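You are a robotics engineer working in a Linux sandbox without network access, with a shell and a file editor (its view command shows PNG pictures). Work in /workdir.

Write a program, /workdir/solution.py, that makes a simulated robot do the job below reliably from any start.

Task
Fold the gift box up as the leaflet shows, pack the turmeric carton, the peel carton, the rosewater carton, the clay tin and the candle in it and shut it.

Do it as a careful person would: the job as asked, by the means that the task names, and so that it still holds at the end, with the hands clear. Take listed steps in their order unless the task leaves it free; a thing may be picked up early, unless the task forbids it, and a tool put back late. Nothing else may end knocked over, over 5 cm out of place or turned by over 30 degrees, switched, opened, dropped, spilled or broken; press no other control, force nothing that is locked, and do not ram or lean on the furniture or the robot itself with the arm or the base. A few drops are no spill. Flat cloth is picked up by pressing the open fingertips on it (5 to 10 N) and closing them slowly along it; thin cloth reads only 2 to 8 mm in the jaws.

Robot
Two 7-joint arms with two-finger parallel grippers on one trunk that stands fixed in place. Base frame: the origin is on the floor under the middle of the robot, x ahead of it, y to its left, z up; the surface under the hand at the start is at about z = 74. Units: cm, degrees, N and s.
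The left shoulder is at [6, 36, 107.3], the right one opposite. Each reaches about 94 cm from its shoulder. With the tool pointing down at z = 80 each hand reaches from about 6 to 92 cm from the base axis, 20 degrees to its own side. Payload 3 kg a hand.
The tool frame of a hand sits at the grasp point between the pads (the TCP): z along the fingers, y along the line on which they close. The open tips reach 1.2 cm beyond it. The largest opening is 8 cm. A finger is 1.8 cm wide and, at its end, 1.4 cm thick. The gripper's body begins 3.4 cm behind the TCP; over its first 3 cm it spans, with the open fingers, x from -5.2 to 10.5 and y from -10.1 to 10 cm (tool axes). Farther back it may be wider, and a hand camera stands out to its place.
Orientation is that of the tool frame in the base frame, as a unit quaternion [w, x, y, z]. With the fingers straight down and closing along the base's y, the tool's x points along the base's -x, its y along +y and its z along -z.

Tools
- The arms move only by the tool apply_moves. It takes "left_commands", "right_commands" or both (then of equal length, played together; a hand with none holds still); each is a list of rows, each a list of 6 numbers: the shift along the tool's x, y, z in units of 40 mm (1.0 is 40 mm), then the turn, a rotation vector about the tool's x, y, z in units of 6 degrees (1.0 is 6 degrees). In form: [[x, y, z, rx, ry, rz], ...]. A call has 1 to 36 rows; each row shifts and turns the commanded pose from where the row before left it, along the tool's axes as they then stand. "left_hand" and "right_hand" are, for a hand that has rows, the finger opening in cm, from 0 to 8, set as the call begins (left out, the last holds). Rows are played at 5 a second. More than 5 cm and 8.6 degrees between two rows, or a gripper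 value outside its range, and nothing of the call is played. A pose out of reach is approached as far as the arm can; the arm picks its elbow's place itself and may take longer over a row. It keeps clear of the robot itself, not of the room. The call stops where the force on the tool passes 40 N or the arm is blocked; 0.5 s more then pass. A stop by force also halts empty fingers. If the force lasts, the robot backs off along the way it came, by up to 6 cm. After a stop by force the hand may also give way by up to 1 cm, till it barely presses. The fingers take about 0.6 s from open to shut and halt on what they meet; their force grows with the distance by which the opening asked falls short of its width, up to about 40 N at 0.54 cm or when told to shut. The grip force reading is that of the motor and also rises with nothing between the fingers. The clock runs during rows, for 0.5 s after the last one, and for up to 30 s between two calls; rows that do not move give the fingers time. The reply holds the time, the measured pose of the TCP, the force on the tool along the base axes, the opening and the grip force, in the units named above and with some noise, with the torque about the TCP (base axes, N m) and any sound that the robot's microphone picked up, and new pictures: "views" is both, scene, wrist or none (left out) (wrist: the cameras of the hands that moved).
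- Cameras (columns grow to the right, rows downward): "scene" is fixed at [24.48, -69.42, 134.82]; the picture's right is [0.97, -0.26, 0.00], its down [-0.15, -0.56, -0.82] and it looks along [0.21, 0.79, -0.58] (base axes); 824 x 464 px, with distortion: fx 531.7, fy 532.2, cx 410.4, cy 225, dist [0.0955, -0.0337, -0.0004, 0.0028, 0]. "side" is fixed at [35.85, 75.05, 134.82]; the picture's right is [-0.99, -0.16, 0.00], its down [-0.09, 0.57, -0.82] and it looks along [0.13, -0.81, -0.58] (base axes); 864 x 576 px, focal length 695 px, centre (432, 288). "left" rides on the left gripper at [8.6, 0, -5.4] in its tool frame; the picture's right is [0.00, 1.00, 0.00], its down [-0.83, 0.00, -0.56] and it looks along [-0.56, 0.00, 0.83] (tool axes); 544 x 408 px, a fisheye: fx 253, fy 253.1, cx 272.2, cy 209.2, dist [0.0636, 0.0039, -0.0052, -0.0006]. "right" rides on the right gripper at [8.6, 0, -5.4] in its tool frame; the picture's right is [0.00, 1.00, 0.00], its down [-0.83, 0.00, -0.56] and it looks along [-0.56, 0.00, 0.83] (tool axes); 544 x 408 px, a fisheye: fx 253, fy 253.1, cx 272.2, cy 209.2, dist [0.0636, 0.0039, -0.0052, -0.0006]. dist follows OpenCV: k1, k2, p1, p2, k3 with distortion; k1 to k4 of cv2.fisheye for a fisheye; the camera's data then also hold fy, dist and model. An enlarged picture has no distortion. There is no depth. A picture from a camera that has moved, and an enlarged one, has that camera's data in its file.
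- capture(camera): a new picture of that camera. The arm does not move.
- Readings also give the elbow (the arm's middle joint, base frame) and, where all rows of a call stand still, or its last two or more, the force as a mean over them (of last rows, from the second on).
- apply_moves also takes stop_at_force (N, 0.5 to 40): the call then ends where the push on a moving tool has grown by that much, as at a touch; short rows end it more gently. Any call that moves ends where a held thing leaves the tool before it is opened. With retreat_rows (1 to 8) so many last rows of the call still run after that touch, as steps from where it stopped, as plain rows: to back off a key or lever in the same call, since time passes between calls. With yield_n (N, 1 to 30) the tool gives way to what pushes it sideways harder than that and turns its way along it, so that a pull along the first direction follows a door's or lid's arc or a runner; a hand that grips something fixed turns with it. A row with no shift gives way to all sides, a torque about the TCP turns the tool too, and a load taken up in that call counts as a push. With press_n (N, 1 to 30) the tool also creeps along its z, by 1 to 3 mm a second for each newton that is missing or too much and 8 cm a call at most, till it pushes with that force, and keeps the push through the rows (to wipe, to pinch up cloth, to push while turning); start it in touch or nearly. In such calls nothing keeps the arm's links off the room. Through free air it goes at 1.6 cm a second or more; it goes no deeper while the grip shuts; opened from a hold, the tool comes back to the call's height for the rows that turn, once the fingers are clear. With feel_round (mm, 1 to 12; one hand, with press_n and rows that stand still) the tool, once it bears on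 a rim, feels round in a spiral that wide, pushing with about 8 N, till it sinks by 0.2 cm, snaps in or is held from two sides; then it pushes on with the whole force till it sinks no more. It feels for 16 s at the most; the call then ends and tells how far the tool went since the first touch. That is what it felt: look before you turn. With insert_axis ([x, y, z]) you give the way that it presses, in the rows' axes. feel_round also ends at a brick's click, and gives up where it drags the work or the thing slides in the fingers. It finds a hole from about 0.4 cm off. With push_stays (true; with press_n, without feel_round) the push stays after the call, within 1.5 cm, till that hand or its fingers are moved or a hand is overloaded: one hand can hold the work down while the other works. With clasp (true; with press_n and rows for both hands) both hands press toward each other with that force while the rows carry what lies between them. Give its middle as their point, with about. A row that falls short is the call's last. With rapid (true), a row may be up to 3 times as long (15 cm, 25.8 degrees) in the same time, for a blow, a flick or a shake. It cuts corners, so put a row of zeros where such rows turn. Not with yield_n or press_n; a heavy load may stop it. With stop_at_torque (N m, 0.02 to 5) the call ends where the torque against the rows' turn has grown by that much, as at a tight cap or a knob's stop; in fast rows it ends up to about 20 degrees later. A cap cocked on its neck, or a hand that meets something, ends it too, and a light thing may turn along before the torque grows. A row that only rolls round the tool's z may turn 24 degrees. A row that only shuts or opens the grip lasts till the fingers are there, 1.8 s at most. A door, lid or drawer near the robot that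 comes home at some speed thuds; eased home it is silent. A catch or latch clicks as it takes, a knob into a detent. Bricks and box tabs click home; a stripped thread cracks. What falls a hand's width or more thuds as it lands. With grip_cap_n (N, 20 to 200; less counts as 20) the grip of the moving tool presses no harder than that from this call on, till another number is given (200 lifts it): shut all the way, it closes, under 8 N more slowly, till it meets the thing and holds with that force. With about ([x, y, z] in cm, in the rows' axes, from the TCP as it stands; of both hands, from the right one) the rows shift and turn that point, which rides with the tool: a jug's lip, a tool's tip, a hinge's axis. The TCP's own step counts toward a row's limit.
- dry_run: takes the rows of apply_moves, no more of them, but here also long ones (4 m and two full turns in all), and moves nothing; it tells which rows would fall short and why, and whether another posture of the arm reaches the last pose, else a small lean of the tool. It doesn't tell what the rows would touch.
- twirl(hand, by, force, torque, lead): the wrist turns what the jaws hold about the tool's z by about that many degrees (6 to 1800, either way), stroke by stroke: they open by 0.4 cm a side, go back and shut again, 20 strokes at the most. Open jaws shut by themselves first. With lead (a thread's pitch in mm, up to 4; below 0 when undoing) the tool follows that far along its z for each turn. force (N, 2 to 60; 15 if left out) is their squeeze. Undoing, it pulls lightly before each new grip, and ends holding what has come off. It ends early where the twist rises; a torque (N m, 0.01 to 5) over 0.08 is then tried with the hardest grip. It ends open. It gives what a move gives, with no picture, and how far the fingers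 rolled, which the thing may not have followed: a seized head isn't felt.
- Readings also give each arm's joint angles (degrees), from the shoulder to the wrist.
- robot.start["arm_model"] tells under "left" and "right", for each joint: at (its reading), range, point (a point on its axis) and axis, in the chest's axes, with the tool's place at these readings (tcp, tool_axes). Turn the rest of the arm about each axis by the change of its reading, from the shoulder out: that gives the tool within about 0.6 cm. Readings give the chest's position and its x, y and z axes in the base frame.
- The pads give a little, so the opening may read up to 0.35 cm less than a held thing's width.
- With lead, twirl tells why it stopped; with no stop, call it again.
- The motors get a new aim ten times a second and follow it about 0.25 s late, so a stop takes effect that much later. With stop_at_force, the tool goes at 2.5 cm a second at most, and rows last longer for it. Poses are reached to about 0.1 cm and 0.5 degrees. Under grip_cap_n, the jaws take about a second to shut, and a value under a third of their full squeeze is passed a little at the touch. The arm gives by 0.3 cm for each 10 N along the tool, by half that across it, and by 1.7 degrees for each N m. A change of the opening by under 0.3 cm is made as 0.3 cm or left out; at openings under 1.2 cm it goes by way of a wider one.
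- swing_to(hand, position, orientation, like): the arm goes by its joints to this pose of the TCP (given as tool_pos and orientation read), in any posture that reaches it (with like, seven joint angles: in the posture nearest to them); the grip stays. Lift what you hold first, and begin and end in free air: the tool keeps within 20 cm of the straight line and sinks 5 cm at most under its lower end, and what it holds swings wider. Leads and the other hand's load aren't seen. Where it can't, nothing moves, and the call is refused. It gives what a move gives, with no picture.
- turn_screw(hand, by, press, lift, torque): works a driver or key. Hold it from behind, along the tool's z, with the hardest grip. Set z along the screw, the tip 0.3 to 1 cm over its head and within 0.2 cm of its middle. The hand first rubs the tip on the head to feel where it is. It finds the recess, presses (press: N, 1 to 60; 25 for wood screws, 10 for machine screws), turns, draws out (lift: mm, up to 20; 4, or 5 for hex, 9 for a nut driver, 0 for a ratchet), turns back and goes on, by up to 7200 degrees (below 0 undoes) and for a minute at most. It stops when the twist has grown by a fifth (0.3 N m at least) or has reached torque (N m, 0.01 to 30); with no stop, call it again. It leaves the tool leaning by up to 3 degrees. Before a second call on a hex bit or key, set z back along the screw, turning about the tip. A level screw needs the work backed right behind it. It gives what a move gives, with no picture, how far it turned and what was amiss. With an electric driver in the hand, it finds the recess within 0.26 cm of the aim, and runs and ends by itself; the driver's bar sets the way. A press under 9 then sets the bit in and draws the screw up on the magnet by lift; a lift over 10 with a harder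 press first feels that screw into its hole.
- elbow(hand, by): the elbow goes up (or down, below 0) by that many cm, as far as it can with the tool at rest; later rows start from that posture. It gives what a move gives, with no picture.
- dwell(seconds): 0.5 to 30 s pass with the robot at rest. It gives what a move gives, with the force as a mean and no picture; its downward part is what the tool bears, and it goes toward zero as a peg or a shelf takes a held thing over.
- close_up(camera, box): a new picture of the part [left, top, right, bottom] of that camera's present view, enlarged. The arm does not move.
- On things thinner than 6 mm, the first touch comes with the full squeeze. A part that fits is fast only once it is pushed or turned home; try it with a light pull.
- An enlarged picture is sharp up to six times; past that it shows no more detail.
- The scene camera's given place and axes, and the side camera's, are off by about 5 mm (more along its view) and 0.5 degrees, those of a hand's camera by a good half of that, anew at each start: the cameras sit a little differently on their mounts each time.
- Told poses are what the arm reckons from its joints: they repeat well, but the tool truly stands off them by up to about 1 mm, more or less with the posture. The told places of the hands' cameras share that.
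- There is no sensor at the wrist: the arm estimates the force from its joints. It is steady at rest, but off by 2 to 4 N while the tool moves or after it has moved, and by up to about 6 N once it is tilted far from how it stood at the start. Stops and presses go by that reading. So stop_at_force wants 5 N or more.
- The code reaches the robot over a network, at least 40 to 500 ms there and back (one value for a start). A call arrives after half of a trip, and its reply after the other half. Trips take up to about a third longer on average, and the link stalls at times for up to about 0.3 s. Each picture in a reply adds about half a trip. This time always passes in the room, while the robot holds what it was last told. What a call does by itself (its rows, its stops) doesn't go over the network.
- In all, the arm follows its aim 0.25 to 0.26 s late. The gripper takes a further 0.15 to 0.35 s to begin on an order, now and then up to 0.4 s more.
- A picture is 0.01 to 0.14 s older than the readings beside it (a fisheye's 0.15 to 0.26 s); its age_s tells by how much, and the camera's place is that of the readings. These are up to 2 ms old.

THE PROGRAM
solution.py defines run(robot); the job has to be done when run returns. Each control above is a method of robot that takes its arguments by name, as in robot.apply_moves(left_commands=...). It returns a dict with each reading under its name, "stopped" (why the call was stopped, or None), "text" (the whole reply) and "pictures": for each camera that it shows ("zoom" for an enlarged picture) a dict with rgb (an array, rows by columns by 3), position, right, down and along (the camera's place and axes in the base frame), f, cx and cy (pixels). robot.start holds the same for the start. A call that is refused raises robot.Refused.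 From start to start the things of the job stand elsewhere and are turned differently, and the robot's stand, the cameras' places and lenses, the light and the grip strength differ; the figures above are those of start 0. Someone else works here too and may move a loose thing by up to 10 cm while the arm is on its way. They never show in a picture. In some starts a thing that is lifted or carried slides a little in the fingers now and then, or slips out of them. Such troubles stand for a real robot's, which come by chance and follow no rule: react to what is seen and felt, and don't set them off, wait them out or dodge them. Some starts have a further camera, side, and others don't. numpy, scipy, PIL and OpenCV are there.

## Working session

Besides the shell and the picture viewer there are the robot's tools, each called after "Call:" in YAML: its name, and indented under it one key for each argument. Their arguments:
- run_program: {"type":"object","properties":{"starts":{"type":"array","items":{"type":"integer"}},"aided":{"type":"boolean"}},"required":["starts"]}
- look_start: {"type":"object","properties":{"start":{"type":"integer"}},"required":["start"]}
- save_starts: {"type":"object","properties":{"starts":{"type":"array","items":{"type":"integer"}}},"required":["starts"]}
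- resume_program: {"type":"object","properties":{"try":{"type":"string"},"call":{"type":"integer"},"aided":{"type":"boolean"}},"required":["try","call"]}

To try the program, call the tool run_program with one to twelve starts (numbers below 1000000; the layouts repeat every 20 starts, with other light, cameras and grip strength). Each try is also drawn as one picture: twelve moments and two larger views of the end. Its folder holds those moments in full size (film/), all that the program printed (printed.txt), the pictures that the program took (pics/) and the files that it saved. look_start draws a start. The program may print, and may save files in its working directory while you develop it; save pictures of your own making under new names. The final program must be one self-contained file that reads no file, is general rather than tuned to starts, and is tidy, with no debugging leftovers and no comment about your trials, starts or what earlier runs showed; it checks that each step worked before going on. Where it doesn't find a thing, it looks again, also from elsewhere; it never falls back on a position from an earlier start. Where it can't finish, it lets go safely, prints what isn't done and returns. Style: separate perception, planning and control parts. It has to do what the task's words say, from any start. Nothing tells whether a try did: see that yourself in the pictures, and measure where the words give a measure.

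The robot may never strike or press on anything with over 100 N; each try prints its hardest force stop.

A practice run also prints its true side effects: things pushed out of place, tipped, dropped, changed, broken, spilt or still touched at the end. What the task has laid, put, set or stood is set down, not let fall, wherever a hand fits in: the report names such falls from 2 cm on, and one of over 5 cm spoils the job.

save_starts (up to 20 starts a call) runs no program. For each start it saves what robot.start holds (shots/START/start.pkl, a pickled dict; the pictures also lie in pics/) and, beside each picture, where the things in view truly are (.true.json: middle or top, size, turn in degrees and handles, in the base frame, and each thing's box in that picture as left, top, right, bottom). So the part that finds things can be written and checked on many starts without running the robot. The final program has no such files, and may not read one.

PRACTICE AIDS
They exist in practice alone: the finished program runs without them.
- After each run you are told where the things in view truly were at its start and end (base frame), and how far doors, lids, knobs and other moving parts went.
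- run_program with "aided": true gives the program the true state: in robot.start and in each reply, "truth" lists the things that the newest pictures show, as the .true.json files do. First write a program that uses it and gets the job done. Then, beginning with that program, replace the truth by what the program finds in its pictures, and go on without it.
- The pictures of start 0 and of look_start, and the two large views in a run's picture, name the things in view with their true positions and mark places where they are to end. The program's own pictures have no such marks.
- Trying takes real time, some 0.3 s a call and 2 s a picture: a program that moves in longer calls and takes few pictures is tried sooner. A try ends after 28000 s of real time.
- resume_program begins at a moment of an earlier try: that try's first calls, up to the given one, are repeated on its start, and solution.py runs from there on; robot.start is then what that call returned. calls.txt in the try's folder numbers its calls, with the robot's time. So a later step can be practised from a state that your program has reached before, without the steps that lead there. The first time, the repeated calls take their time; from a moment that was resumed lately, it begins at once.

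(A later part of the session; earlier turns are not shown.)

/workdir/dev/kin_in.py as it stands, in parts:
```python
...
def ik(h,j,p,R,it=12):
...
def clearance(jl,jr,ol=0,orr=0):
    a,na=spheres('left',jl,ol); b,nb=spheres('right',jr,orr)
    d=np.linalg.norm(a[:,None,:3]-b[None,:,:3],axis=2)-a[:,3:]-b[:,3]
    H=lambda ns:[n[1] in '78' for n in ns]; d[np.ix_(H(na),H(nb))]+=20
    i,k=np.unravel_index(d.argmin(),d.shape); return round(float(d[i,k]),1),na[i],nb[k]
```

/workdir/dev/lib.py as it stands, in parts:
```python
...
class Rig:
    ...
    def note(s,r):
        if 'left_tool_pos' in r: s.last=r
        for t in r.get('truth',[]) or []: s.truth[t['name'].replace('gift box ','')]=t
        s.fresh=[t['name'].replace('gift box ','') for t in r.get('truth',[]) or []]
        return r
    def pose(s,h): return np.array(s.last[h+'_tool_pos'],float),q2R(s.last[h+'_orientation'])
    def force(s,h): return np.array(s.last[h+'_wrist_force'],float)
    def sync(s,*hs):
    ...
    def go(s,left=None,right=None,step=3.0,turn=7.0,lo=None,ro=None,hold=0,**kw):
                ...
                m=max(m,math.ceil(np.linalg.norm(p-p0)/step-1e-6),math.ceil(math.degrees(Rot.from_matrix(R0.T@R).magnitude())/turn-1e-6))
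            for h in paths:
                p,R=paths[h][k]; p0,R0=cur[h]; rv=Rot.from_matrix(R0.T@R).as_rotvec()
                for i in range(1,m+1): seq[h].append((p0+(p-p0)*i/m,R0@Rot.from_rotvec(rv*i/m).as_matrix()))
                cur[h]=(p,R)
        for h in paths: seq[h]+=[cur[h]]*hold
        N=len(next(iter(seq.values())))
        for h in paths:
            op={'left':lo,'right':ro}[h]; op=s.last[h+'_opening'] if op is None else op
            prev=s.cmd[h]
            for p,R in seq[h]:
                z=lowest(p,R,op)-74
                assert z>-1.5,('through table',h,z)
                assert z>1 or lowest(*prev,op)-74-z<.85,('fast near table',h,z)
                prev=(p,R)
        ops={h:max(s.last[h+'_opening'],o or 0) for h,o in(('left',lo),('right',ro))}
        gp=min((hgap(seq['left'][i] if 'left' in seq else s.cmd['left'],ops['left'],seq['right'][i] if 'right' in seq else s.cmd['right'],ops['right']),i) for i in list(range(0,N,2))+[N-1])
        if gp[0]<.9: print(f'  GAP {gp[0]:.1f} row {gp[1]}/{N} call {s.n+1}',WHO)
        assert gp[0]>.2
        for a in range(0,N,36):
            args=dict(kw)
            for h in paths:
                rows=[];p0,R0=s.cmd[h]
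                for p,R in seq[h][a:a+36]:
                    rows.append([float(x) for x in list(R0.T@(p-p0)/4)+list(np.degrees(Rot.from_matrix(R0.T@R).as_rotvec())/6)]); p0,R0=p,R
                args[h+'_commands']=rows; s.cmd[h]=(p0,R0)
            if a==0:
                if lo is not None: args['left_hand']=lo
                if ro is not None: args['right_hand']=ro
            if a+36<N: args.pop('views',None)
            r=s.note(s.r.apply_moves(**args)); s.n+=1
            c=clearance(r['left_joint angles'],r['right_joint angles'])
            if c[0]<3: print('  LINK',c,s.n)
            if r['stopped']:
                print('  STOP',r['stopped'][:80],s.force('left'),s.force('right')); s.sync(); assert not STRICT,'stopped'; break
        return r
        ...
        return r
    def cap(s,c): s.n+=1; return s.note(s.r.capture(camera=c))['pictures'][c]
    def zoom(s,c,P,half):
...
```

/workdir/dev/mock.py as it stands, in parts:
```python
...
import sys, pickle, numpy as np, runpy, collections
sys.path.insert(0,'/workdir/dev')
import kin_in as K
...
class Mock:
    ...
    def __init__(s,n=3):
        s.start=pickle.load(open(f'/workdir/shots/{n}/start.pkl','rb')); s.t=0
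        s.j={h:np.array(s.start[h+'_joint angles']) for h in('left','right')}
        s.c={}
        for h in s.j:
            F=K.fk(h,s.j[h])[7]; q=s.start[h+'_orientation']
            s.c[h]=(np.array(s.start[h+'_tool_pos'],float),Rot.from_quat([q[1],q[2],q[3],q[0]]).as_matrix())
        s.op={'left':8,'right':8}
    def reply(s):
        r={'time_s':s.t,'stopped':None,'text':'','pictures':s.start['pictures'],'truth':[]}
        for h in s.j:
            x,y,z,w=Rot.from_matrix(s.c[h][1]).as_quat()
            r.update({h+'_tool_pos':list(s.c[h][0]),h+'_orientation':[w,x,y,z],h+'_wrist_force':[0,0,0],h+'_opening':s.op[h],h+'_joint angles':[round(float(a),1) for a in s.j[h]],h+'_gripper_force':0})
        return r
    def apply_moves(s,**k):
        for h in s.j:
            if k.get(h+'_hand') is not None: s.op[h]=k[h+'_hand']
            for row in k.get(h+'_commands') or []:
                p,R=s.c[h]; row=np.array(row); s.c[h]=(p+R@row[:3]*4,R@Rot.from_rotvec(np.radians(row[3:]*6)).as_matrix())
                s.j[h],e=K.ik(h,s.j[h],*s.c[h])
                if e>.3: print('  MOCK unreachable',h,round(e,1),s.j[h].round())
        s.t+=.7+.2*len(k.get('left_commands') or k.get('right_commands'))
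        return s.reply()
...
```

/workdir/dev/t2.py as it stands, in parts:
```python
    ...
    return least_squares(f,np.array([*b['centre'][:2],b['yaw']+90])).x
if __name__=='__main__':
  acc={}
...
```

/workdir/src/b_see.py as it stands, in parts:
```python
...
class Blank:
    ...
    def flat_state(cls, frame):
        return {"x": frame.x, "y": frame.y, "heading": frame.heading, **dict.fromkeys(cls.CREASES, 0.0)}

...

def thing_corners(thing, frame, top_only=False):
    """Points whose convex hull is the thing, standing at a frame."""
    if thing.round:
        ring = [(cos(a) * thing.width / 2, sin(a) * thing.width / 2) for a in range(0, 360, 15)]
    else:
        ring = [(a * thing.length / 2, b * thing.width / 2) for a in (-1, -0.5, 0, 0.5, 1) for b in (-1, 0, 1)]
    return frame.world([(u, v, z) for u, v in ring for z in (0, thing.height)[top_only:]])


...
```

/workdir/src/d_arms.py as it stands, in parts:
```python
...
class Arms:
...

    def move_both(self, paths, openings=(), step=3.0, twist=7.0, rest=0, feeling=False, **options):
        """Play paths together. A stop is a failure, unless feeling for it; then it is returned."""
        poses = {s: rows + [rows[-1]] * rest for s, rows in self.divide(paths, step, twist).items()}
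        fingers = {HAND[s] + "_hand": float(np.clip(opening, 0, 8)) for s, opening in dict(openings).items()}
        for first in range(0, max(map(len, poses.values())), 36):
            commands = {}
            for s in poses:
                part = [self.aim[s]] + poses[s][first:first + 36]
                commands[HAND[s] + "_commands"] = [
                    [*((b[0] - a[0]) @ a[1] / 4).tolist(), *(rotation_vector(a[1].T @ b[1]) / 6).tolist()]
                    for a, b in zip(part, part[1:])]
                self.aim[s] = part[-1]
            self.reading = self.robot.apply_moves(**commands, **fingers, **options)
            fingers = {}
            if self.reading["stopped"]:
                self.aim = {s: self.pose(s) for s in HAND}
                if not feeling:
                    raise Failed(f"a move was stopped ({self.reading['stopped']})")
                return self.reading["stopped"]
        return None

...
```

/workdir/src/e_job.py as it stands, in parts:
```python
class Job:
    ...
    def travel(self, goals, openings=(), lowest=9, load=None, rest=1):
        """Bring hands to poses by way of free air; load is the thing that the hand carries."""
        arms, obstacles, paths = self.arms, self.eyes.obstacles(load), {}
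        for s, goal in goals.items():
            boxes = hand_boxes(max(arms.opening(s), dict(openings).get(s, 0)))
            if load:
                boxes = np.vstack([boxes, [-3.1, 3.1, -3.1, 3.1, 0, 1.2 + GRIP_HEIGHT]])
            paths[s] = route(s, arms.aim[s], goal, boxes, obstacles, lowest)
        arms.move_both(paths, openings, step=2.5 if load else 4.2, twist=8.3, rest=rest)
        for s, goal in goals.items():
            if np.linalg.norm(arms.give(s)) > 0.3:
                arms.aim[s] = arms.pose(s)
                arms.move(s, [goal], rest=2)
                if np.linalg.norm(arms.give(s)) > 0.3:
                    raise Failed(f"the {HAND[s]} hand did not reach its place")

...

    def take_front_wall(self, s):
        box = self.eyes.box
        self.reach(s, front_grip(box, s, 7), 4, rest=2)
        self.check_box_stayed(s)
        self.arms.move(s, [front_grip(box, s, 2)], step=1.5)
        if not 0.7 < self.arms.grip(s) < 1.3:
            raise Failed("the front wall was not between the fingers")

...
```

```bash
cd /workdir && ls shots/0/pics; cat shots/0/pics/*scene.true.json | head -c 3000; echo; cat runs/051_start3/printed.txt | tail -30; cat dev/steps.py | head -150
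```

```text
000_left.json
000_left.png
000_left.true.json
000_right.json
000_right.png
000_right.true.json
000_scene.json
000_scene.png
000_scene.true.json
000_side.json
000_side.png
000_side.true.json
{"time_s": 0.0, "things": [{"name": "gift box", "centre": [40.2, -0.8, 74.1], "size": [16.3, 14.8, 0.3], "yaw": -72.0, "tilt": 0, "foot_top_z": [74.0, 74.3], "box": [338, 237, 461, 321]}, {"name": "turmeric carton", "centre": [46.2, 22.1, 74.9], "size": [5.4, 3.6, 1.8], "yaw": 153.0, "tilt": 0, "foot_top_z": [74.0, 75.8], "box": [385, 188, 414, 207]}, {"name": "gift box inside", "top": [40.4, -0.7, 74.3], "size": [13.6, 11.1], "yaw": -72.0}, {"name": "peel carton", "centre": [37.5, 28.2, 74.9], "size": [5.0, 3.4, 1.8], "yaw": -155.0, "tilt": 0, "foot_top_z": [74.0, 75.8], "box": [339, 178, 368, 199]}, {"name": "rosewater carton", "centre": [64.0, 24.2, 74.9], "size": [6.2, 2.4, 1.8], "yaw": -172.0, "tilt": 0, "foot_top_z": [74.0, 75.8], "box": [461, 172, 492, 189]}, {"name": "clay tin", "centre": [29.1, -24.7, 74.8], "size": [4.2, 4.2, 1.7], "yaw": 159.0, "tilt": 0, "foot_top_z": [74.0, 75.7], "box": [341, 384, 374, 418]}, {"name": "candle", "centre": [38.3, -23.6, 74.8], "size": [3.7, 3.7, 1.6], "yaw": -138.0, "tilt": 0, "foot_top_z": [74.0, 75.6], "box": [409, 365, 436, 394]}, {"name": "gift box left lid wing", "centre": [55.7, 14.3, 74.1], "handles": [[56.3, 16.0, 74.1]], "moves": "turns", "axis": [0.95, 0.31, 0.0], "pivot": [56.0, 12.5, 74.1], "now": 0.0, "shut_open": [90.0, 0.0], "box": [431, 202, 482, 228]}, {"name": "gift box left back ear", "centre": [46.2, 12.3, 74.1], "handles": [[48.5, 12.0, 74.1]], "moves": "turns", "axis": [0.31, -0.95, 0.0], "pivot": [43.6, 11.5, 74.1], "now": 0.0, "shut_open": [90.0, 0.0], "box": [394, 218, 429, 237]}, {"name": "gift box right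 back ear", "centre": [52.8, -7.8, 74.1], "handles": [[54.6, -6.7, 74.1]], "moves": "turns", "axis": [0.31, -0.95, 0.0], "pivot": [50.2, -8.7, 74.1], "now": 0.0, "shut_open": [90.0, 0.0], "box": [460, 275, 498, 302]}, {"name": "gift box lid", "centre": [58.4, 5.2, 74.1], "moves": "turns", "axis": [0.31, -0.95, 0.0], "pivot": [51.8, 3.0, 74.1], "now": 0.0, "shut_open": [90.0, 0.0], "box": [430, 208, 540, 274]}, {"name": "gift box right side", "centre": [43.5, -10.8, 74.1], "moves": "turns", "axis": [-0.95, -0.31, 0.0], "pivot": [42.8, -8.5, 74.1], "now": -0.0, "shut_open": [90.0, 0.0], "box": [386, 286, 477, 340]}, {"name": "gift box left side", "centre": [36.9, 9.2, 74.1], "moves": "turns", "axis": [0.95, 0.31, 0.0], "pivot": [37.7, 7.0, 74.1], "now": -0.0, "shut_open": [90.0, 0.0], "box": [328, 225, 406, 263]}, {"name": "gift box lid flap", "centre": [66.8, 7.9, 74.1], "handles": [[68.0, 8.3, 74.1]], "moves": "turns", "axis": [0.31, -0.95, 0.0], "pivot": [64.9, 7.3, 74.1], "now": 0.0, "shut_open": [90.0, 0.0], "box": [488, 205, 549, 245]}, {"name": "gift box back wall", "centre": [49.6, 2.3, 74.1], "moves": "turns", "axis": [0.31, -0.95, 0.0], "pivot": [47.3, 1.5, 74.1], "now": -0.0, "shut_open": [90.0, 0.0], "box": [409, 228, 483, 285]}, {"name": "gift box right lid wing", "centre": [61.6, -3.8, 74.1], "handles": [[63.1, -4.8, 74.1]], "moves": "turns", "axis": [-0.95, -0.31,
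[7 650s] brace: R t(-8.28 -8.67 3.69) e(0.06 -0.04 0.82)2 F(-3.5 -1.1 22.8) o7.99 | fw=90 iw=97 lbe=87 llw=95 rbe=88 rfe=90 rs=90 wt=82 bw~37 | box(0.1 -0.0 0.2) y0 t0 
[8 653s] behind: L t(18.96 -2.82 12.46) e(0.03 -0.02 0.07)0 F(-0.2 -0.9 0.6) o7.99 | lf=56 rlw=94 bw~37 | box(0.1 -0.0 0.2) y0 t0 
[9 657s] up: L t(1.39 -2.72 17.44) e(-0.03 0.08 0.05)0 F(-0.5 1.1 -0.9) o7.99 R t(-8.25 -8.66 3.69) e(0.08 -0.03 0.82)2 F(-0.1 -1.4 21.7) o7.99 | lid=12 lf=52 bw~89 | box(0.1 -0.0 0.2) y0 t0 
[10 659s] 40: L t(-2.55 -2.75 12.94) e(-0.00 0.05 0.06)0 F(0.2 0.3 0.7) o7.99 R t(-8.26 -8.67 3.69) e(0.08 -0.04 0.82)2 F(-0.1 -1.6 21.6) o7.99 | lid=39 bw~89 | box(0.1 -0.0 0.2) y0 t0 
[11 661s] 64: L t(-5.09 -2.76 9.32) e(-0.02 0.04 0.07)0 F(1.0 0.7 1.2) o7.99 R t(-8.25 -8.66 3.69) e(0.08 -0.03 0.82)2 F(-0.2 -0.8 20.8) o7.99 | lid=63 bw~89 | box(0.1 -0.0 0.2) y0 t0 
[12 663s] touch: L t(-3.28 -2.79 8.96) e(-0.05 0.01 0.13)0 F(-1.9 1.2 1.0) o7.99 R t(-8.25 -8.67 3.68) e(0.09 -0.03 0.81)2 F(-1.2 -1.6 21.1) o7.99 | lid=66 lf=56 bw~89 | box(0.1 -0.0 0.2) y0 t0 
[13 665s] flap: L t(-2.36 -2.76 8.38) e(-0.01 0.04 0.08)0 F(-2.2 0.5 0.4) o7.99 R t(-8.25 -8.67 3.68) e(0.09 -0.03 0.81)2 F(-0.6 -1.4 20.6) o7.99 | lid=72 lf=73 bw~84 | box(0.1 -0.0 0.1) y0 t0 
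[14 667s] flap: L t(-1.61 -2.79 7.68) e(-0.05 0.01 0.12)0 F(-3.2 3.0 2.6) o7.99 R t(-8.24 -8.68 3.68) e(0.10 -0.05 0.81)2 F(0.2 -1.4 20.5) o7.99 | lid=73 lf=98 bw~84 | box(0.1 -0.0 0.2) y0 t0 
[15 669s] in: L t(-2.27 -2.78 6.19) e(0.03 0.03 0.12)0 F(-0.2 0.9 0.7) o7.99 R t(-8.24 -8.67 3.68) e(0.10 -0.04 0.81)2 F(0.1 -1.5 20.8) o7.99 | llw=94 lid=80 lf=92 rlw=93 bw~84 | box(0.1 -0.0 0.2) y0 t0 
[16 671s] rel: L t(-3.70 -2.76 7.07) e(0.06 0.05 0.19)0 F(1.8 0.9 1.1) o7.99 R t(-8.23 -8.68 3.68) e(0.11 -0.05 0.81)2 F(-0.1 -1.3 20.8) o7.99 | lid=79 lf=96 bw~88 | box(0.1 -0.0 0.2) y0 t0 
[17 673s] down: L t(-3.93 -2.79 5.52) e(0.07 0.01 0.13)0 F(0.6 0.4 1.2) o7.99 R t(-8.23 -8.68 3.68) e(0.11 -0.05 0.81)2 F(0.3 -1.4 20.5) o7.99 | lid=94 lf=86 bw~87 | box(0.1 -0.0 0.2) y0 t0 
[18 675s] lift: L t(-3.96 -2.78 7.51) e(0.04 0.02 0.12)0 F(-1.7 -0.2 -0.1) o7.99 R t(-8.23 -8.68 3.68) e(0.11 -0.05 0.81)2 F(0.5 -1.5 20.4) o7.99 | lid=95 lf=85 bw~87 | box(0.1 -0.0 0.2) y0 t0 
[19 677s] lift: L t(-3.94 -2.76 14.48) e(0.06 0.04 0.09)0 F(0.9 -0.1 -0.9) o7.99 R t(-8.23 -8.68 3.68) e(0.11 -0.05 0.81)2 F(0.7 -1.4 19.8) o7.99 | lid=95 rbe=89 bw~87 | box(0.1 -0.0 0.2) y0 t0 
[22 681s] end: | bw=88 lbe=89 ls=90 lid=95 | box(0.1 -0.0 0.2) y0 t0 
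[23 702s] end: | bw=88 lid=95 | box(0.1 -0.0 0.2) y0 t0 

def hold(g,B,s,p,z,y,cam,op=0,off=(0,0,1.2),depth=.8):
    h=HAND[s]; P=lambda d:B.at((p[0],p[1],.35+d),z,y,cam,off)
    travel(g,h,P(2),op); mv(g,h,[P(0),P(-depth)],step=.5,hold=1)
def line(a,b,step):
    a=np.array(a,float); b=np.array(b,float); n=max(1,math.ceil(np.linalg.norm(b-a)/step)); return [a+(b-a)*k/n for k in range(1,n+1)]
def edge_lift(g,B,s,c,o,w,upto=50,cam=None,tilt=14):
    h=HAND[s]; c=np.array(c,float); o=np.array(o,float)
    T=lambda r,z,tl=2.4:B.at(c+o*r+UP*z,lean(o,tl),o,cam,(0,4,1.2))
    travel(g,h,T(w+.3,1.5),8,out=B.R@V*s*6)
    mv(g,h,[T(*q) for q in line((w+.3,1.5),(w+.3,.2),.4)+line((w+.3,.2),(w+.25,0),.1)+line((w+.25,0),(w-.15,0),.06)],hold=1); st(g,B,'edge',h)
    path=[T(w-.15-.3*min(z,1)-z*z/(2.9*w),z) for z in np.arange(.1,2.05,.1)]
    mv(g,h,path); st(g,B,'lift',h)
    path=[T(*q) for q in line((w-.7,2),(w+.2,1.9),.45)+line((w+.2,1.9),(w+.2,.15),.6)+line((w+.2,.15),(w-.15,.15),.15)]
    for a in np.arange(8,upto+.1,2):
        lag=np.interp(a,[6,upto],[.35,.6])
        path.append(T(w*cd(a)+.15*sd(a)-np.interp(a,[8,20,upto],[.2,.3,.25]),.15+w*sd(a)-.15*cd(a)-lag,2.4+(tilt-2.4)*max(0,a-15)/(upto-15)))
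    mv(g,h,path); st(g,B,'lifted',h)
def push_over(g,B,s,c,o,w,a0,a1,cam,tl=10,r=3.6):
    h=HAND[s]; c=np.array(c,float); o=np.array(o,float); k=1 if o@np.array(cam)>0 else -1
    X=lambda x,z:B.at(c+o*x+UP*z,lean(o,tl),np.cross(o,UP),cam,(-.9*k,0,1.2))
    p,R=g.cmd[h]; mv(g,h,[(p+B.R@o*1.8,R),(p+B.R@o*4,R)],step=.9); st(g,B,'off',h)
    travel(g,h,X(w+.7,.6),0,z=79)
    path=[X(w*cd(a)+.15*sd(a)-.25,max(.6,w*sd(a)-.9)) for a in np.arange(a0,75,5)]+[X(r*cd(a)+.15*sd(a),.15+r*sd(a)-.15*cd(a)) for a in np.linspace(80,a1,int((a1-80)/5)+1)]
    mv(g,h,path,step=.6); st(g,B,'over',h)
    mv(g,h,path[::-1][:int((a1-65)/5):2]+[X(w*cd(55)+.5,w)],step=1.2); st(g,B,'off',h)
def side(g,B,s,up=-5.3):
    up*=B.m
    hold(g,B,-s,(0,-s*4.6),lean(-s*V,15),U,-s*V,depth=.85); st(g,B,'hold',HAND[-s])
    edge_lift(g,B,s,(up,s*8.15,0),s*V,4.85,cam=-B.m*U)
    push_over(g,B,s,(up*.5,s*8.15,0),s*V,4.85,20,143,s*V)
def away(g,B,s,op=None,u=0):
    h=HAND[s]; p,R=g.cmd[h]; a=p.copy(); a[2]=max(a[2],86); b=B.P((u,s*19,12)); b[0]=max(b[0],42)
    mv(g,h,[(a,R),(b,R)],op,step=4)
def ear(g,B,s,e,shut=0.6,log=False):
    """e=-1 front, +1 back"""
    h=HAND[s]
    E=lambda x,v:B.at((e*(7.06+x),s*v,2.5),-UP,-s*V,-B.m*U,(0,3,1.2))
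    travel(g,h,E(4.0,12.8),6)
    path=[E(4.0,11),E(4.0,9.8),E(3.7,8.4),E(3.0,7.0),E(2.0,5.9),E(.8,5.4),E(-.5,5.2),E(-1.4,5.15),E(-2.3,5.15)]
    if log:
        for i in range(0,9,3): mv(g,h,path[i:i+3],step=.5); st(g,B,f'ear{i}',h)
    else: mv(g,h,path,step=.8); st(g,B,'ear',h)
    mv(g,h,[path[-1]],shut,hold=6,grip_cap_n=20); st(g,B,'pinch',h)
    p,R=path[-1]; mv(g,h,[(p,R)]*5+[(p+UP*5,R)],6,step=1.2); st(g,B,'up',h)
def ears(g,B,seq,log=False):
    for s,e in seq:
        hold(g,B,-s,(-e*11,-s*4),lean(-e*U,8),V,-B.m*U); st(g,B,'hold',HAND[-s])
        ear(g,B,s,e,log=log); away(g,B,s); away(g,B,-s)
def ear_pose(B,s,e,a,b,r,h):
    d=s*V*cd(a)+UP*sd(a); n=-s*V*sd(a)+UP*cd(a)
    t=e*U*cd(b)+n*sd(b); nb=n*cd(b)-e*U*sd(b)
    return B.at(np.array([e*7.06,s*8.15,.15])+d*h+t*r,-d,nb,-t)
def ear2(g,B,s,e,top=152,a=76,log=False,r=None,hh=2.5,wait=0):
    h=HAND[s]; r=r or (4.5 if e<0 else 4.1)
    E=lambda b,z=hh,a=a:ear_pose(B,s,e,a,b,r,z)
    travel(g,h,E(0,6.2,72),4); mv(g,h,[E(0,hh,72)],step=1.3)
    mv(g,h,[E(0,hh,72)],.6,hold=2)
    if log: st(g,B,'straddle',h)
    path=[E(b,hh,np.interp(b,[0,30],[72,a])) for b in np.linspace(0,top,20)[1:]]
    if log:
        for i in range(0,19,5): mv(g,h,path[i:i+5],turn=8.5); st(g,B,f'ear{i}',h)
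    else: mv(g,h,path,turn=8.5); st(g,B,'ear',h)
    if wait: g.note(g.r.dwell(seconds=wait)); st(g,B,'dwell',h)
    mv(g,h,[E(b) for b in np.linspace(top,82,10)[1:]],turn=8.5)
    mv(g,h,[E(82)]*3+[E(82,7)],3,step=1.5); st(g,B,'up',h)
def wall_pose(B,s,u,a,h,cam,pitch=0):
    d=s*V*cd(a)+UP*sd(a); n=-s*V*sd(a)+UP*cd(a)
    return B.at(np.array([u,s*8.15,.15])+d*h,-d*cd(pitch)-U*sd(pitch),n,cam)
def pinch(g,B,s,u,a0=71,a=84,cam=U,pre=.3,pitch=0):
    h=HAND[s]; W=lambda a,z:wall_pose(B,s,u,a,z,cam,pitch)
    travel(g,h,W(a0+3,6.5),4); mv(g,h,[W(a0+3,2.4)],step=1.4)
    mv(g,h,[W(a0+3,2.4),W(a,2.4),W(a,2.4),W(a,2.4)],1.2)
    mv(g,h,[W(a,2.4)],0,hold=4,grip_cap_n=20)
    if pre: mv(g,h,[W(a,2.4-pre)])
def unpinch(g,B,s):
    h=HAND[s]; p,R=g.pose(h); mv(g,h,[(p,R)]*3+[(p-R[:,2]*5,R)],4,step=1.7)
def look(g,B,tag,P=(-6,0,3),half=14,cams=('scene',)):
    for c in cams: g.zoom(c,B.P(P),half)
    st(g,B,tag)
def turned(B,pose,about,axis,deg):
    """pose turned about a box-frame axis; deg follows the right-hand rule in box coordinates"""
    Q=B.R@rot(axis,deg)@B.R.T; o=B.P(about); return o+Q@(pose[0]-o),Q@pose[1]
def front(g,B,s,v=4.5,log=True):
    """s: worker's side"""
    h=HAND[s]; k=HAND[-s]; held=g.cmd[k]; tilt=lambda d:turned(B,held,(7.4,0,0),V,d)
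    F=lambda x,z,op,tl=15:B.at((-7.4+x,s*v,.15+z),lean(-U,tl),U,s*V,(0,op/2+1.35,1.2))
    mv(g,k,[tilt(6)],turn=2); st(g,B,'tilt',k)
    travel(g,h,F(-11.5,1.0,0),0)
    mv(g,h,[F(-10.2,1.0,0)],step=.5); st(g,B,'edge',h,k)
    g.go(**{h:[F(-9.8,1.4,0),F(-9.4,2,0)],k:[tilt(3),tilt(0)]},step=.3,turn=1.5); st(g,B,'down',h,k)
    mv(g,h,[F(x,z,0) for x,z in((-8.3,3.6),(-6.5,5.3),(-4.3,6.6))],step=.7); st(g,B,'up',h,k)
    mv(g,h,[F(-4.3,6.6,2.6)]*3+[F(x,z,2.6) for x,z in((-1.5,7.1),(.8,7))],2.6,step=.7); st(g,B,'up',h,k); look(g,B,'z')
    mv(g,h,[F(x,z,2.6) for x,z in((2.6,6.4),(3.6,5.4),(3.7,4.5))],step=.5); st(g,B,'over',h,k); look(g,B,'z')
    mv(g,h,[F(3.8,3.2,2.6,7),F(3.8,2,2.6,0)],step=.4); st(g,B,'in',h,k); look(g,B,'z')
    unpinch(g,B,-s); st(g,B,'free',h)
    mv(g,h,[F(3.8,2,2.6,0)]+[F(2.1,2,.9,0)]*6,0,grip_cap_n=30,step=.5); st(g,B,'click',h); look(g,B,'z')
    p,R=g.cmd[h]; mv(g,h,[(p,R)]*3+[(p+UP*6,R)],4,step=1.5); look(g,B,'z')
def press_over(g,B,s,top,wait,u=-2.6,r=3.7,tl=10):
    h=HAND[s]; c=np.array((u,s*8.15,0)); o=s*V; w=4.85
    X=lambda x,z:B.at(c+o*x+UP*z,lean(o,tl),np.cross(o,UP),o,(-.9,0,1.2))
    A=lambda a:X(r*cd(a)+.15*sd(a),.15+r*sd(a)-.15*cd(a))
    travel(g,h,X(4,3.6),0,z=81)
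    mv(g,h,[A(a) for a in np.linspace(80,top,14)],step=.6)
    if wait: g.note(g.r.dwell(seconds=wait)); st(g,B,'dwell',h)
    mv(g,h,[A(a) for a in np.arange(top,75,-12)]+[X(3.5,5)],step=1.2); away(g,B,s); st(g,B,'off',h)
def ear3(g,B,s,e,b0=-10,top=152,wait=0,hh=2.5):
    h=HAND[s]; r=4.5 if e<0 else 4.1
    E=lambda b,z=hh,a=82:ear_pose(B,s,e,a,b,r,z)
    travel(g,h,E(b0,6.2,88),5,z=81); mv(g,h,[E(b0,hh,88)],step=1.3)
    mv(g,h,[E(b0,hh,88),E(b0),E(b0)]+[E(b) for b in np.linspace(b0,top,int((top-b0)/8.3)+2)[1:]],.6,turn=8.5); st(g,B,'ear',h)
    if wait: g.note(g.r.dwell(seconds=wait))
    mv(g,h,[E(b,hh,86) for b in np.linspace(top,86,10)[1:]],turn=8.5)
    mv(g,h,[E(86,hh,86)]*3+[E(86,7,86)],3,step=1.5); st(g,B,'up',h)
def front(g,B,s,v=4.5,op=3.2,TL=28):
    """s: worker's side"""
    h=HAND[s]; k=HAND[-s]; held=g.cmd[k]; tilt=lambda d:turned(B,held,(7.4,0,0),V,d)
    F=lambda x,z,op,tl=15:B.at((-7.4+x,s*v,.15+z),lean(-U,tl),U,s*V,(0,op/2+1.35,1.2))
    O=lambda x,z,op,tl:B.at((-7.4+x,s*v,.15+z),lean(-U,tl),U,s*V,(0,-op/2,1.2))
    mv(g,k,[tilt(6)],turn=2)
    travel(g,h,F(-11.5,1.0,0),0)
    mv(g,h,[F(-10.2,1.0,0)],step=.5)
    g.go(**{h:[F(-9.8,1.4,0),F(-9.4,2,0)],k:[tilt(3),tilt(0)]},step=.3,turn=1.5)
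    mv(g,h,[F(x,z,0) for x,z in((-8.4,3.9),(-6.6,6.0),(-3.7,7.9),(-1,8.5))],step=.7); st(g,B,'up',h,k)
    mv(g,h,[F(-7,7.5,0),F(-9.5,5.5,0,TL)],step=1.5); st(g,B,'off',h)
    mv(g,h,[F(-8,4,op,TL)]*3+[F(x,z,op,TL) for x,z in((-4.4,4),(-2,5.4),(.6,6))],op,step=.7); st(g,B,'up2',h,k)
    mv(g,h,[O(-.2,3.9,op,TL)],step=.5); st(g,B,'over',h,k); look(g,B,'z')
    mv(g,h,[O(-.2,3.5,op,14)],step=.3,turn=2); st(g,B,'in1',h,k)
    mv(g,h,[O(-.2,2.8,op,4),O(-.2,1.9,op,0)],step=.3,turn=2); st(g,B,'in',h,k); look(g,B,'z')
    unpinch(g,B,-s); st(g,B,'free',h)
    mv(g,h,[O(-.2,1.9,op,0)]+[O(-.2,1.9,.9,0)]*8,0,grip_cap_n=30,step=.5); st(g,B,'click',h)
    p,R=g.cmd[h]; mv(g,h,[(p,R)]*3+[(p+UP*6,R)],4,step=1.5); look(g,B,'z')
def front(g,B,s,v=4.0,op=4.2,TL=15,rho=4.2):
    """s: worker's side"""
    h=HAND[s]; k=HAND[-s]; held=g.cmd[k]; tilt=lambda d:turned(B,held,(7.4,0,0),V,d)
    F=lambda x,z,op,tl=TL:B.at((-7.4+x,s*v,.15+z),lean(-U,tl),U,s*V,(0,op/2+1.35,1.2))
    O=lambda x,z,op,tl:B.at((-7.4+x,s*v,.15+z),lean(-U,tl),U,s*V,(0,-op/2,1.2))
    A=lambda t:F(rho*sd(t)-.15*cd(t),4.86+rho*cd(t)+.15*sd(t)+.35*np.clip((t-70)/20,0,1),op)
    mv(g,k,[tilt(6)],turn=2)
    travel(g,h,F(-11.5,1.0,0),0)
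    mv(g,h,[F(-10.2,1.0,0)],step=.5)
    g.go(**{h:[F(-9.8,1.4,0),F(-9.4,2,0)],k:[tilt(3),tilt(0)]},step=.3,turn=1.5)
    mv(g,h,[F(x,z,0) for x,z in((-8.4,3.9),(-6.6,6.1),(-3.7,8.1))],step=.7); st(g,B,'up',h)
    mv(g,h,[F(-3.7,8.1,op)]*3+[A(0)],op,step=.7); st(g,B,'0',h,k)
    for t in(20,40,65,90): mv(g,h,[A(t-10),A(t)],step=.4); st(g,B,str(t),h)
    mv(g,h,[F(4.2,4.6,op)],step=.3); st(g,B,'100',h,k)
    mv(g,h,[F(4.1,4.6,3)]*5,3,step=.3); st(g,B,'back',h); look(g,B,'z')
    unpinch(g,B,-s); away(g,B,-s); st(g,B,'free',h)
    mv(g,h,[O(-.15,3,3,8)],step=.3,turn=2); st(g,B,'in1',h)
    mv(g,h,[O(-.15,1.9,3,0)],step=.3,turn=2); st(g,B,'in',h); look(g,B,'z')
```

```bash
cd /workdir && cat > dev/mock2.py <<'EOF'
"""kinematic stand-in for the clean program: python3 dev/mock2.py START..."""
import sys, pickle, json, glob, math, numpy as np
sys.path.insert(0,'/workdir/dev')
import kin_in as K
from scipy.spatial.transform import Rotation as Rot
L={}; exec(open('/workdir/dev/lib.py').read(),L)
G={}; exec(''.join(open(f'/workdir/src/{n}.py').read() for n in('a_head','b_see','c_plan','d_arms','e_job')),G)
np.set_printoptions(precision=1,suppress=True,linewidth=200)
Frame=G['Frame']
def where():
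    f=sys._getframe(); out=[]
    while f:
        if f.f_code.co_filename=='<string>' and f.f_code.co_name not in('move','move_both','reach','persist','run','<lambda>','travel'): out.append(f.f_code.co_name+(':%d'%f.f_lineno if not out else ''))
        f=f.f_back
    return '<'.join(out[:3])
class Mock:
    class Refused(Exception): pass
    def __init__(s,n):
        s.start=pickle.load(open(f'/workdir/shots/{n}/start.pkl','rb')); s.t=0; s.n=0; s.caps=0
        s.j={h:np.array(s.start[h+'_joint angles']) for h in('left','right')}; s.c={}
        for h in s.j:
            q=s.start[h+'_orientation']; s.c[h]=(np.array(s.start[h+'_tool_pos'],float),Rot.from_quat([q[1],q[2],q[3],q[0]]).as_matrix())
        s.op={'left':8,'right':8}; s.held=None; s.said=set()
        s.T={t['name']:t for f in glob.glob(f'/workdir/shots/{n}/pics/*.true.json') for t in json.load(open(f))['things']}
    def say(s,kind,*a):
        w=where()
        if (kind,w) not in s.said: s.said.add((kind,w)); print('   ',kind,w,*a)
    def reply(s):
        r={'time_s':s.t,'stopped':None,'text':'','pictures':s.start['pictures']}
        for h in s.j:
            x,y,z,w=Rot.from_matrix(s.c[h][1]).as_quat()
            r.update({h+'_tool_pos':list(s.c[h][0]),h+'_orientation':[w,x,y,z],h+'_wrist_force':[0,0,0],h+'_opening':s.op[h],h+'_joint angles':list(s.j[h]),h+'_gripper_force':0})
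        return r
    def apply_moves(s,**k):
        s.n+=1
        for h in s.j:
            if k.get(h+'_hand') is not None:
                s.op[h]=k[h+'_hand']
                if s.op[h]==0 and 'grip_cap_n' in k: s.op[h]=s.held or .92
        N=len(k.get('left_commands') or k.get('right_commands')); assert 1<=N<=36
        eyes=s.job.eyes
        for i in range(N):
            for h in s.j:
                if not k.get(h+'_commands'): continue
                row=np.array(k[h+'_commands'][i]); p,R=prev=s.c[h]
                if np.linalg.norm(row[:3])*4>5 or np.linalg.norm(row[3:])*6>8.6: s.say('LONGROW',row)
                s.c[h]=(p+R@row[:3]*4,R@Rot.from_rotvec(np.radians(row[3:]*6)).as_matrix())
                s.j[h],e=K.ik(h,s.j[h],*s.c[h])
                if e>.3: s.say('UNREACH',h,round(e,1),s.j[h].round(),s.c[h][0])
                m=np.minimum(s.j[h]-K.LO,K.HI-s.j[h])
                if m.min()<3: s.say('LIMIT',h,s.j[h].round())
                z=L['lowest'](*s.c[h],s.op[h])-74
                if z<-1.5: s.say('THROUGH',h,z)
                if z<1 and L['lowest'](*prev,s.op[h])-74-z>.85: s.say('FAST',h,z)
                f=sys._getframe(); th=None
                while f and th is None: th=f.f_locals.get('thing') if f.f_code.co_name in('bring',) else None; f=f.f_back
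                for t,pl in eyes.things.items():
                    if t!=th:
                        c=G['clearance'](s.c[h],G['hand_boxes'](s.op[h]),G['thing_corners'](t,pl))
                        if c<(.3 if th else .8): s.say('THING',h,t.name,round(c,2))
                if len(eyes.stand):
                    c=G['clearance'](s.c[h],G['hand_boxes'](s.op[h]),eyes.stand)
                    if c<1: s.say('STAND',h,round(c,2))
            if i%2==0 or i==N-1:
                c=K.clearance(s.j['left'],s.j['right'])
                if c[0]<3: s.say('LINK',c)
                g=L['hgap'](s.c['left'],s.op['left'],s.c['right'],s.op['right'])
                if g<.9: s.say('GAP',round(g,1),L['WHO'])
        s.t+=.7+.2*N
        return s.reply()
    def dwell(s,seconds): s.t+=seconds; s.n+=1; return s.reply()
    def capture(s,camera): s.caps+=1; return s.reply()
E=G['Eyes']
def find_blank(s,views):
    b=s.robot.T['gift box']; s.state=G['Blank'].flat_state(Frame(*b['centre'][:2],b['yaw']+90)); return True
def find_thing(s,views,thing):
    if thing not in s.things: t=s.robot.T[thing.name]; s.things[thing]=Frame(*t['centre'][:2],t['yaw'])
    return True
def map_table(s,views):
    x,y=s.GRID[...,0],s.GRID[...,1]
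    top=max(28,max(p.y for p in s.things.values())+5)
    s.bare=(x>22.5)&(y<top)&(y>-50)&~((x>71)&(abs(y)<15))
    s.stand=np.array([(71+d,y,74+1.55*d) for d in range(12) for y in range(-15,16)],float)
E.find_blank=find_blank; E.find_thing=find_thing; E.map_table=map_table
E.view=lambda s,side:s.robot.capture(camera='left')
E.box_stayed=lambda s,v:True
E.follow_box=lambda s,views,shapes=({},):s.state.update(shapes[0])
A=G['Arms']; old=A.grip
def grip(s,side,force=200):
    f=sys._getframe(1); s.robot.held={'pick':f.f_locals.get('width'),'take_front_wall':.92}.get(f.f_code.co_name,.3)
    r=old(s,side,force); s.robot.held=None; return r
A.grip=grip
J=G['Job']; oldi=J.__init__
def init(s,robot): oldi(s,robot); robot.job=s
J.__init__=init
olds=J.set_aside
def sa(s,thing,d):
    a=s.eyes.things[thing]; olds(s,thing,d); b=s.eyes.things[thing]; print('    aside',thing.name,(a.x,a.y),'->',(b.x,b.y))
J.set_aside=sa
if __name__=='__main__':
    for n in sys.argv[1:]:
        print('start',n); m=Mock(int(n)); G['run'](m); print('    calls',m.n,'pictures',m.caps,'time',round(m.t))
EOF
time python3 dev/mock2.py 3 2
```

```text
start 3
    aside turmeric carton (51.7, 15.2) -> (np.float64(62.0), np.float64(20.0))
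    aside candle (56.2, -21.9) -> (np.float64(55.0), np.float64(-24.0))
    LINK lift_edge:1152<fold<fold_flap (2.0, 'L8.13', 'L5.9')
    LINK lift_edge:1154<fold<fold_flap (-2.0, 'L5.9', 'L5.9')
    LINK lift_edge:1155<fold<fold_flap (-2.4, 'L5.9', 'L5.9')
    LINK lift_edge:1156<fold<fold_flap (-2.6, 'L5.9', 'L5.9')
    GAP lift_edge:1156<fold<fold_flap 0.8 ['right', array([ -4.,  -4., -10.]), 'box', np.int64(0)]
    LINK push_over:1162<fold<fold_flap (-1.9, 'L5.9', 'L5.9')
    LINK push_over:1166<fold<fold_flap (2.7, 'L5.9', 'L5.9')
    LINK push_over:1169<fold<fold_flap (-0.4, 'L5.9', 'L5.9')
    LINK fold_ear:1200<fold<fold_ears (1.2, 'L5.9', 'L5.3')
    LINK fold_ear:1201<fold<fold_ears (-1.2, 'L5.9', 'L5.4')
    LINK fold_ear:1203<fold<fold_ears (-0.2, 'L5.9', 'L5.6')
    LINK fold_ear:1205<fold<fold_ears (2.6, 'L8.28', 'L5.9')
    LINK grip:922<fold_ear<fold (1.0, 'L5.4', 'L5.0')
    LINK fold_ear:1207<fold<fold_ears (1.2, 'L6.3', 'L5.6')
    LINK fold_ear:1208<fold<fold_ears (-0.0, 'L6.4', 'L5.5')
    LIMIT fold_ear:1201<fold<fold_ears left [-104.  -16.  164.  158.   46.    8. -171.]
    LIMIT fold_ear:1203<fold<fold_ears left [-103.  -17.  164.  156.   68.    8. -191.]
    STAND hold_down:1147<fold<fold_ears left 0.9
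    LIMIT fold_ear:1205<fold<fold_ears right [-119.  -24.  162.  142.   45.   15. -137.]
    LINK push_over:1163<fold<fold_flap (-2.0, 'L5.9', 'L5.9')
    LINK views_from:959<look_at_box<look (-3.5, 'L5.9', 'L5.9')
    STAND raise_back_wall:1319<fold_back left 0.82
    STAND raise_back_wall:1320<fold_back left 0.58
    STAND raise_back_wall:1322<fold_back left 0.16
    LIMIT raise_back_wall:1334<fold_back left [-118.  -23.  164.  126.   81.   -2. -132.]
    LIMIT raise_back_wall:1335<fold_back left [-121.  -33.  164.  115.   97.    1. -149.]
The box is folded, packed and shut.
    calls 258 pictures 60 time 719
start 2
    aside turmeric carton (31.6, 9.7) -> (np.float64(57.0), np.float64(26.0))
    LIMIT carry:1096<bring<set_aside left [ 19.   8.   2. 172. -24.   1. -10.]
    UNREACH carry:1096<bring<set_aside left 0.3 [ 25.   7.  -1. 174.  -9.  -1.  17.] [31.2 23.4 78.5]
    UNREACH set_down:1105<bring<set_aside left 1.1 [ 26.   8.  -1. 174.  -2.  -3.  27.] [31.  24.  78.1]
    LIMIT set_down:1105<bring<set_aside left [ 26.   8.  -1. 174.  -2.  -3.  27.]
    LIMIT set_down:1107<bring<set_aside left [ 26.  15.  -1. 173.  -2.  -8.  27.]
    UNREACH set_down:1107<bring<set_aside left 1.2 [ 26.   7.  -1. 174.  -2.  -2.  27.] [31.  24.  78.2]
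    UNREACH bring:1126<set_aside<make_room left 4.5 [ 24.  -9.   3. 174.   2.  11.  24.] [31. 24. 83.]
    LIMIT bring:1126<set_aside<make_room left [ 24.  -9.   3. 174.   2.  11.  24.]
    aside peel carton (32.9, 19.5) -> (np.float64(31.0), np.float64(24.0))
    UNREACH clear_hand:1051<pick<bring left 5.1 [ 23. -15.   3. 174.   3.  17.  24.] [31.  24.  84.9]
    LIMIT clear_hand:1051<pick<bring left [ 23. -15.   3. 174.   3.  17.  24.]
    aside clay tin (40.5, -24.0) -> (np.float64(37.0), np.float64(-31.0))
    LIMIT pick:1074<bring<set_aside right [ 28.  -9. -23. 171. -12.  18.  17.]
    aside candle (52.4, -22.4) -> (np.float64(55.0), np.float64(-31.0))
    LINK lift_edge:1152<fold<fold_flap (1.9, 'L5.9', 'L5.7')
    LINK lift_edge:1154<fold<fold_flap (-3.6, 'L5.9', 'L5.9')
    LINK lift_edge:1155<fold<fold_flap (-4.3, 'L5.9', 'L5.9')
    LINK lift_edge:1156<fold<fold_flap (-4.3, 'L5.9', 'L5.9')
    GAP lift_edge:1156<fold<fold_flap 0.8 ['right', array([ -4.,  -4., -10.]), 'box', np.int64(0)]
    LINK push_over:1162<fold<fold_flap (-2.8, 'L5.9', 'L5.9')
    LINK push_over:1163<fold<fold_flap (2.5, 'L5.9', 'L5.9')
    LINK push_over:1166<fold<fold_flap (-0.6, 'L5.9', 'L5.9')
    LINK push_over:1169<fold<fold_flap (-4.4, 'L5.9', 'L5.9')
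    LINK views_from:959<look_at_box<look (1.1, 'L5.9', 'L5.9')
    STAND hold_down:1147<fold<fold_ears left 0.9
    LINK fold_ear:1200<fold<fold_ears (2.5, 'L5.9', 'L8.6')
    LINK fold_ear:1201<fold<fold_ears (1.9, 'L5.7', 'L5.9')
    LINK fold_ear:1203<fold<fold_ears (1.5, 'L5.9', 'L5.9')
    LIMIT fold_ear:1203<fold<fold_ears right [-119.  -23.  162.  143.   47.   15. -147.]
    LINK fold_ear:1205<fold<fold_ears (2.4, 'L5.9', 'L8.26')
    LINK fold_ear:1207<fold<fold_ears (2.3, 'L5.9', 'L6.2')
    LINK fold_ear:1208<fold<fold_ears (2.3, 'L5.9', 'L6.2')
    LIMIT fold_ear:1201<fold<fold_ears right [-101.  -15.  164.  160.   51.    6. -161.]
    LINK roll_front_wall:1252<fold_front (2.6, 'L5.9', 'L8.26')
    STAND raise_back_wall:1319<fold_back left 0.82
    STAND raise_back_wall:1320<fold_back left 0.58
    STAND raise_back_wall:1322<fold_back left 0.16
    LINK raise_back_wall:1328<fold_back (2.9, 'L5.9', 'L5.4')
    LIMIT raise_back_wall:1334<fold_back left [ 70.  48. -48. 120. -52. -31.   2.]
    LIMIT raise_back_wall:1335<fold_back left [ 70.  48. -48. 120. -52. -31.   2.]
    LIMIT pick:1074<bring<pack left [-12.  -7.  47. 171.  21.  14.  12.]
    UNREACH pick:1074<bring<pack left 2.6 [ -7. -10.  44. 174.  32.  13.   5.] [31. 24. 83.]
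    LIMIT pick:1084<bring<pack left [ -0.   5.  14. 173. -39.   2.  53.]
    LIMIT carry:1094<bring<pack left [  6.   8.   6. 171. -50.   1.  62.]
    LIMIT carry:1096<bring<pack left [  6.   8.   6. 171. -50.   1.  62.]
The box is folded, packed and shut.
    calls 279 pictures 64 time 778
real	0m11.535s
user	0m11.434s
sys	0m0.151s
```

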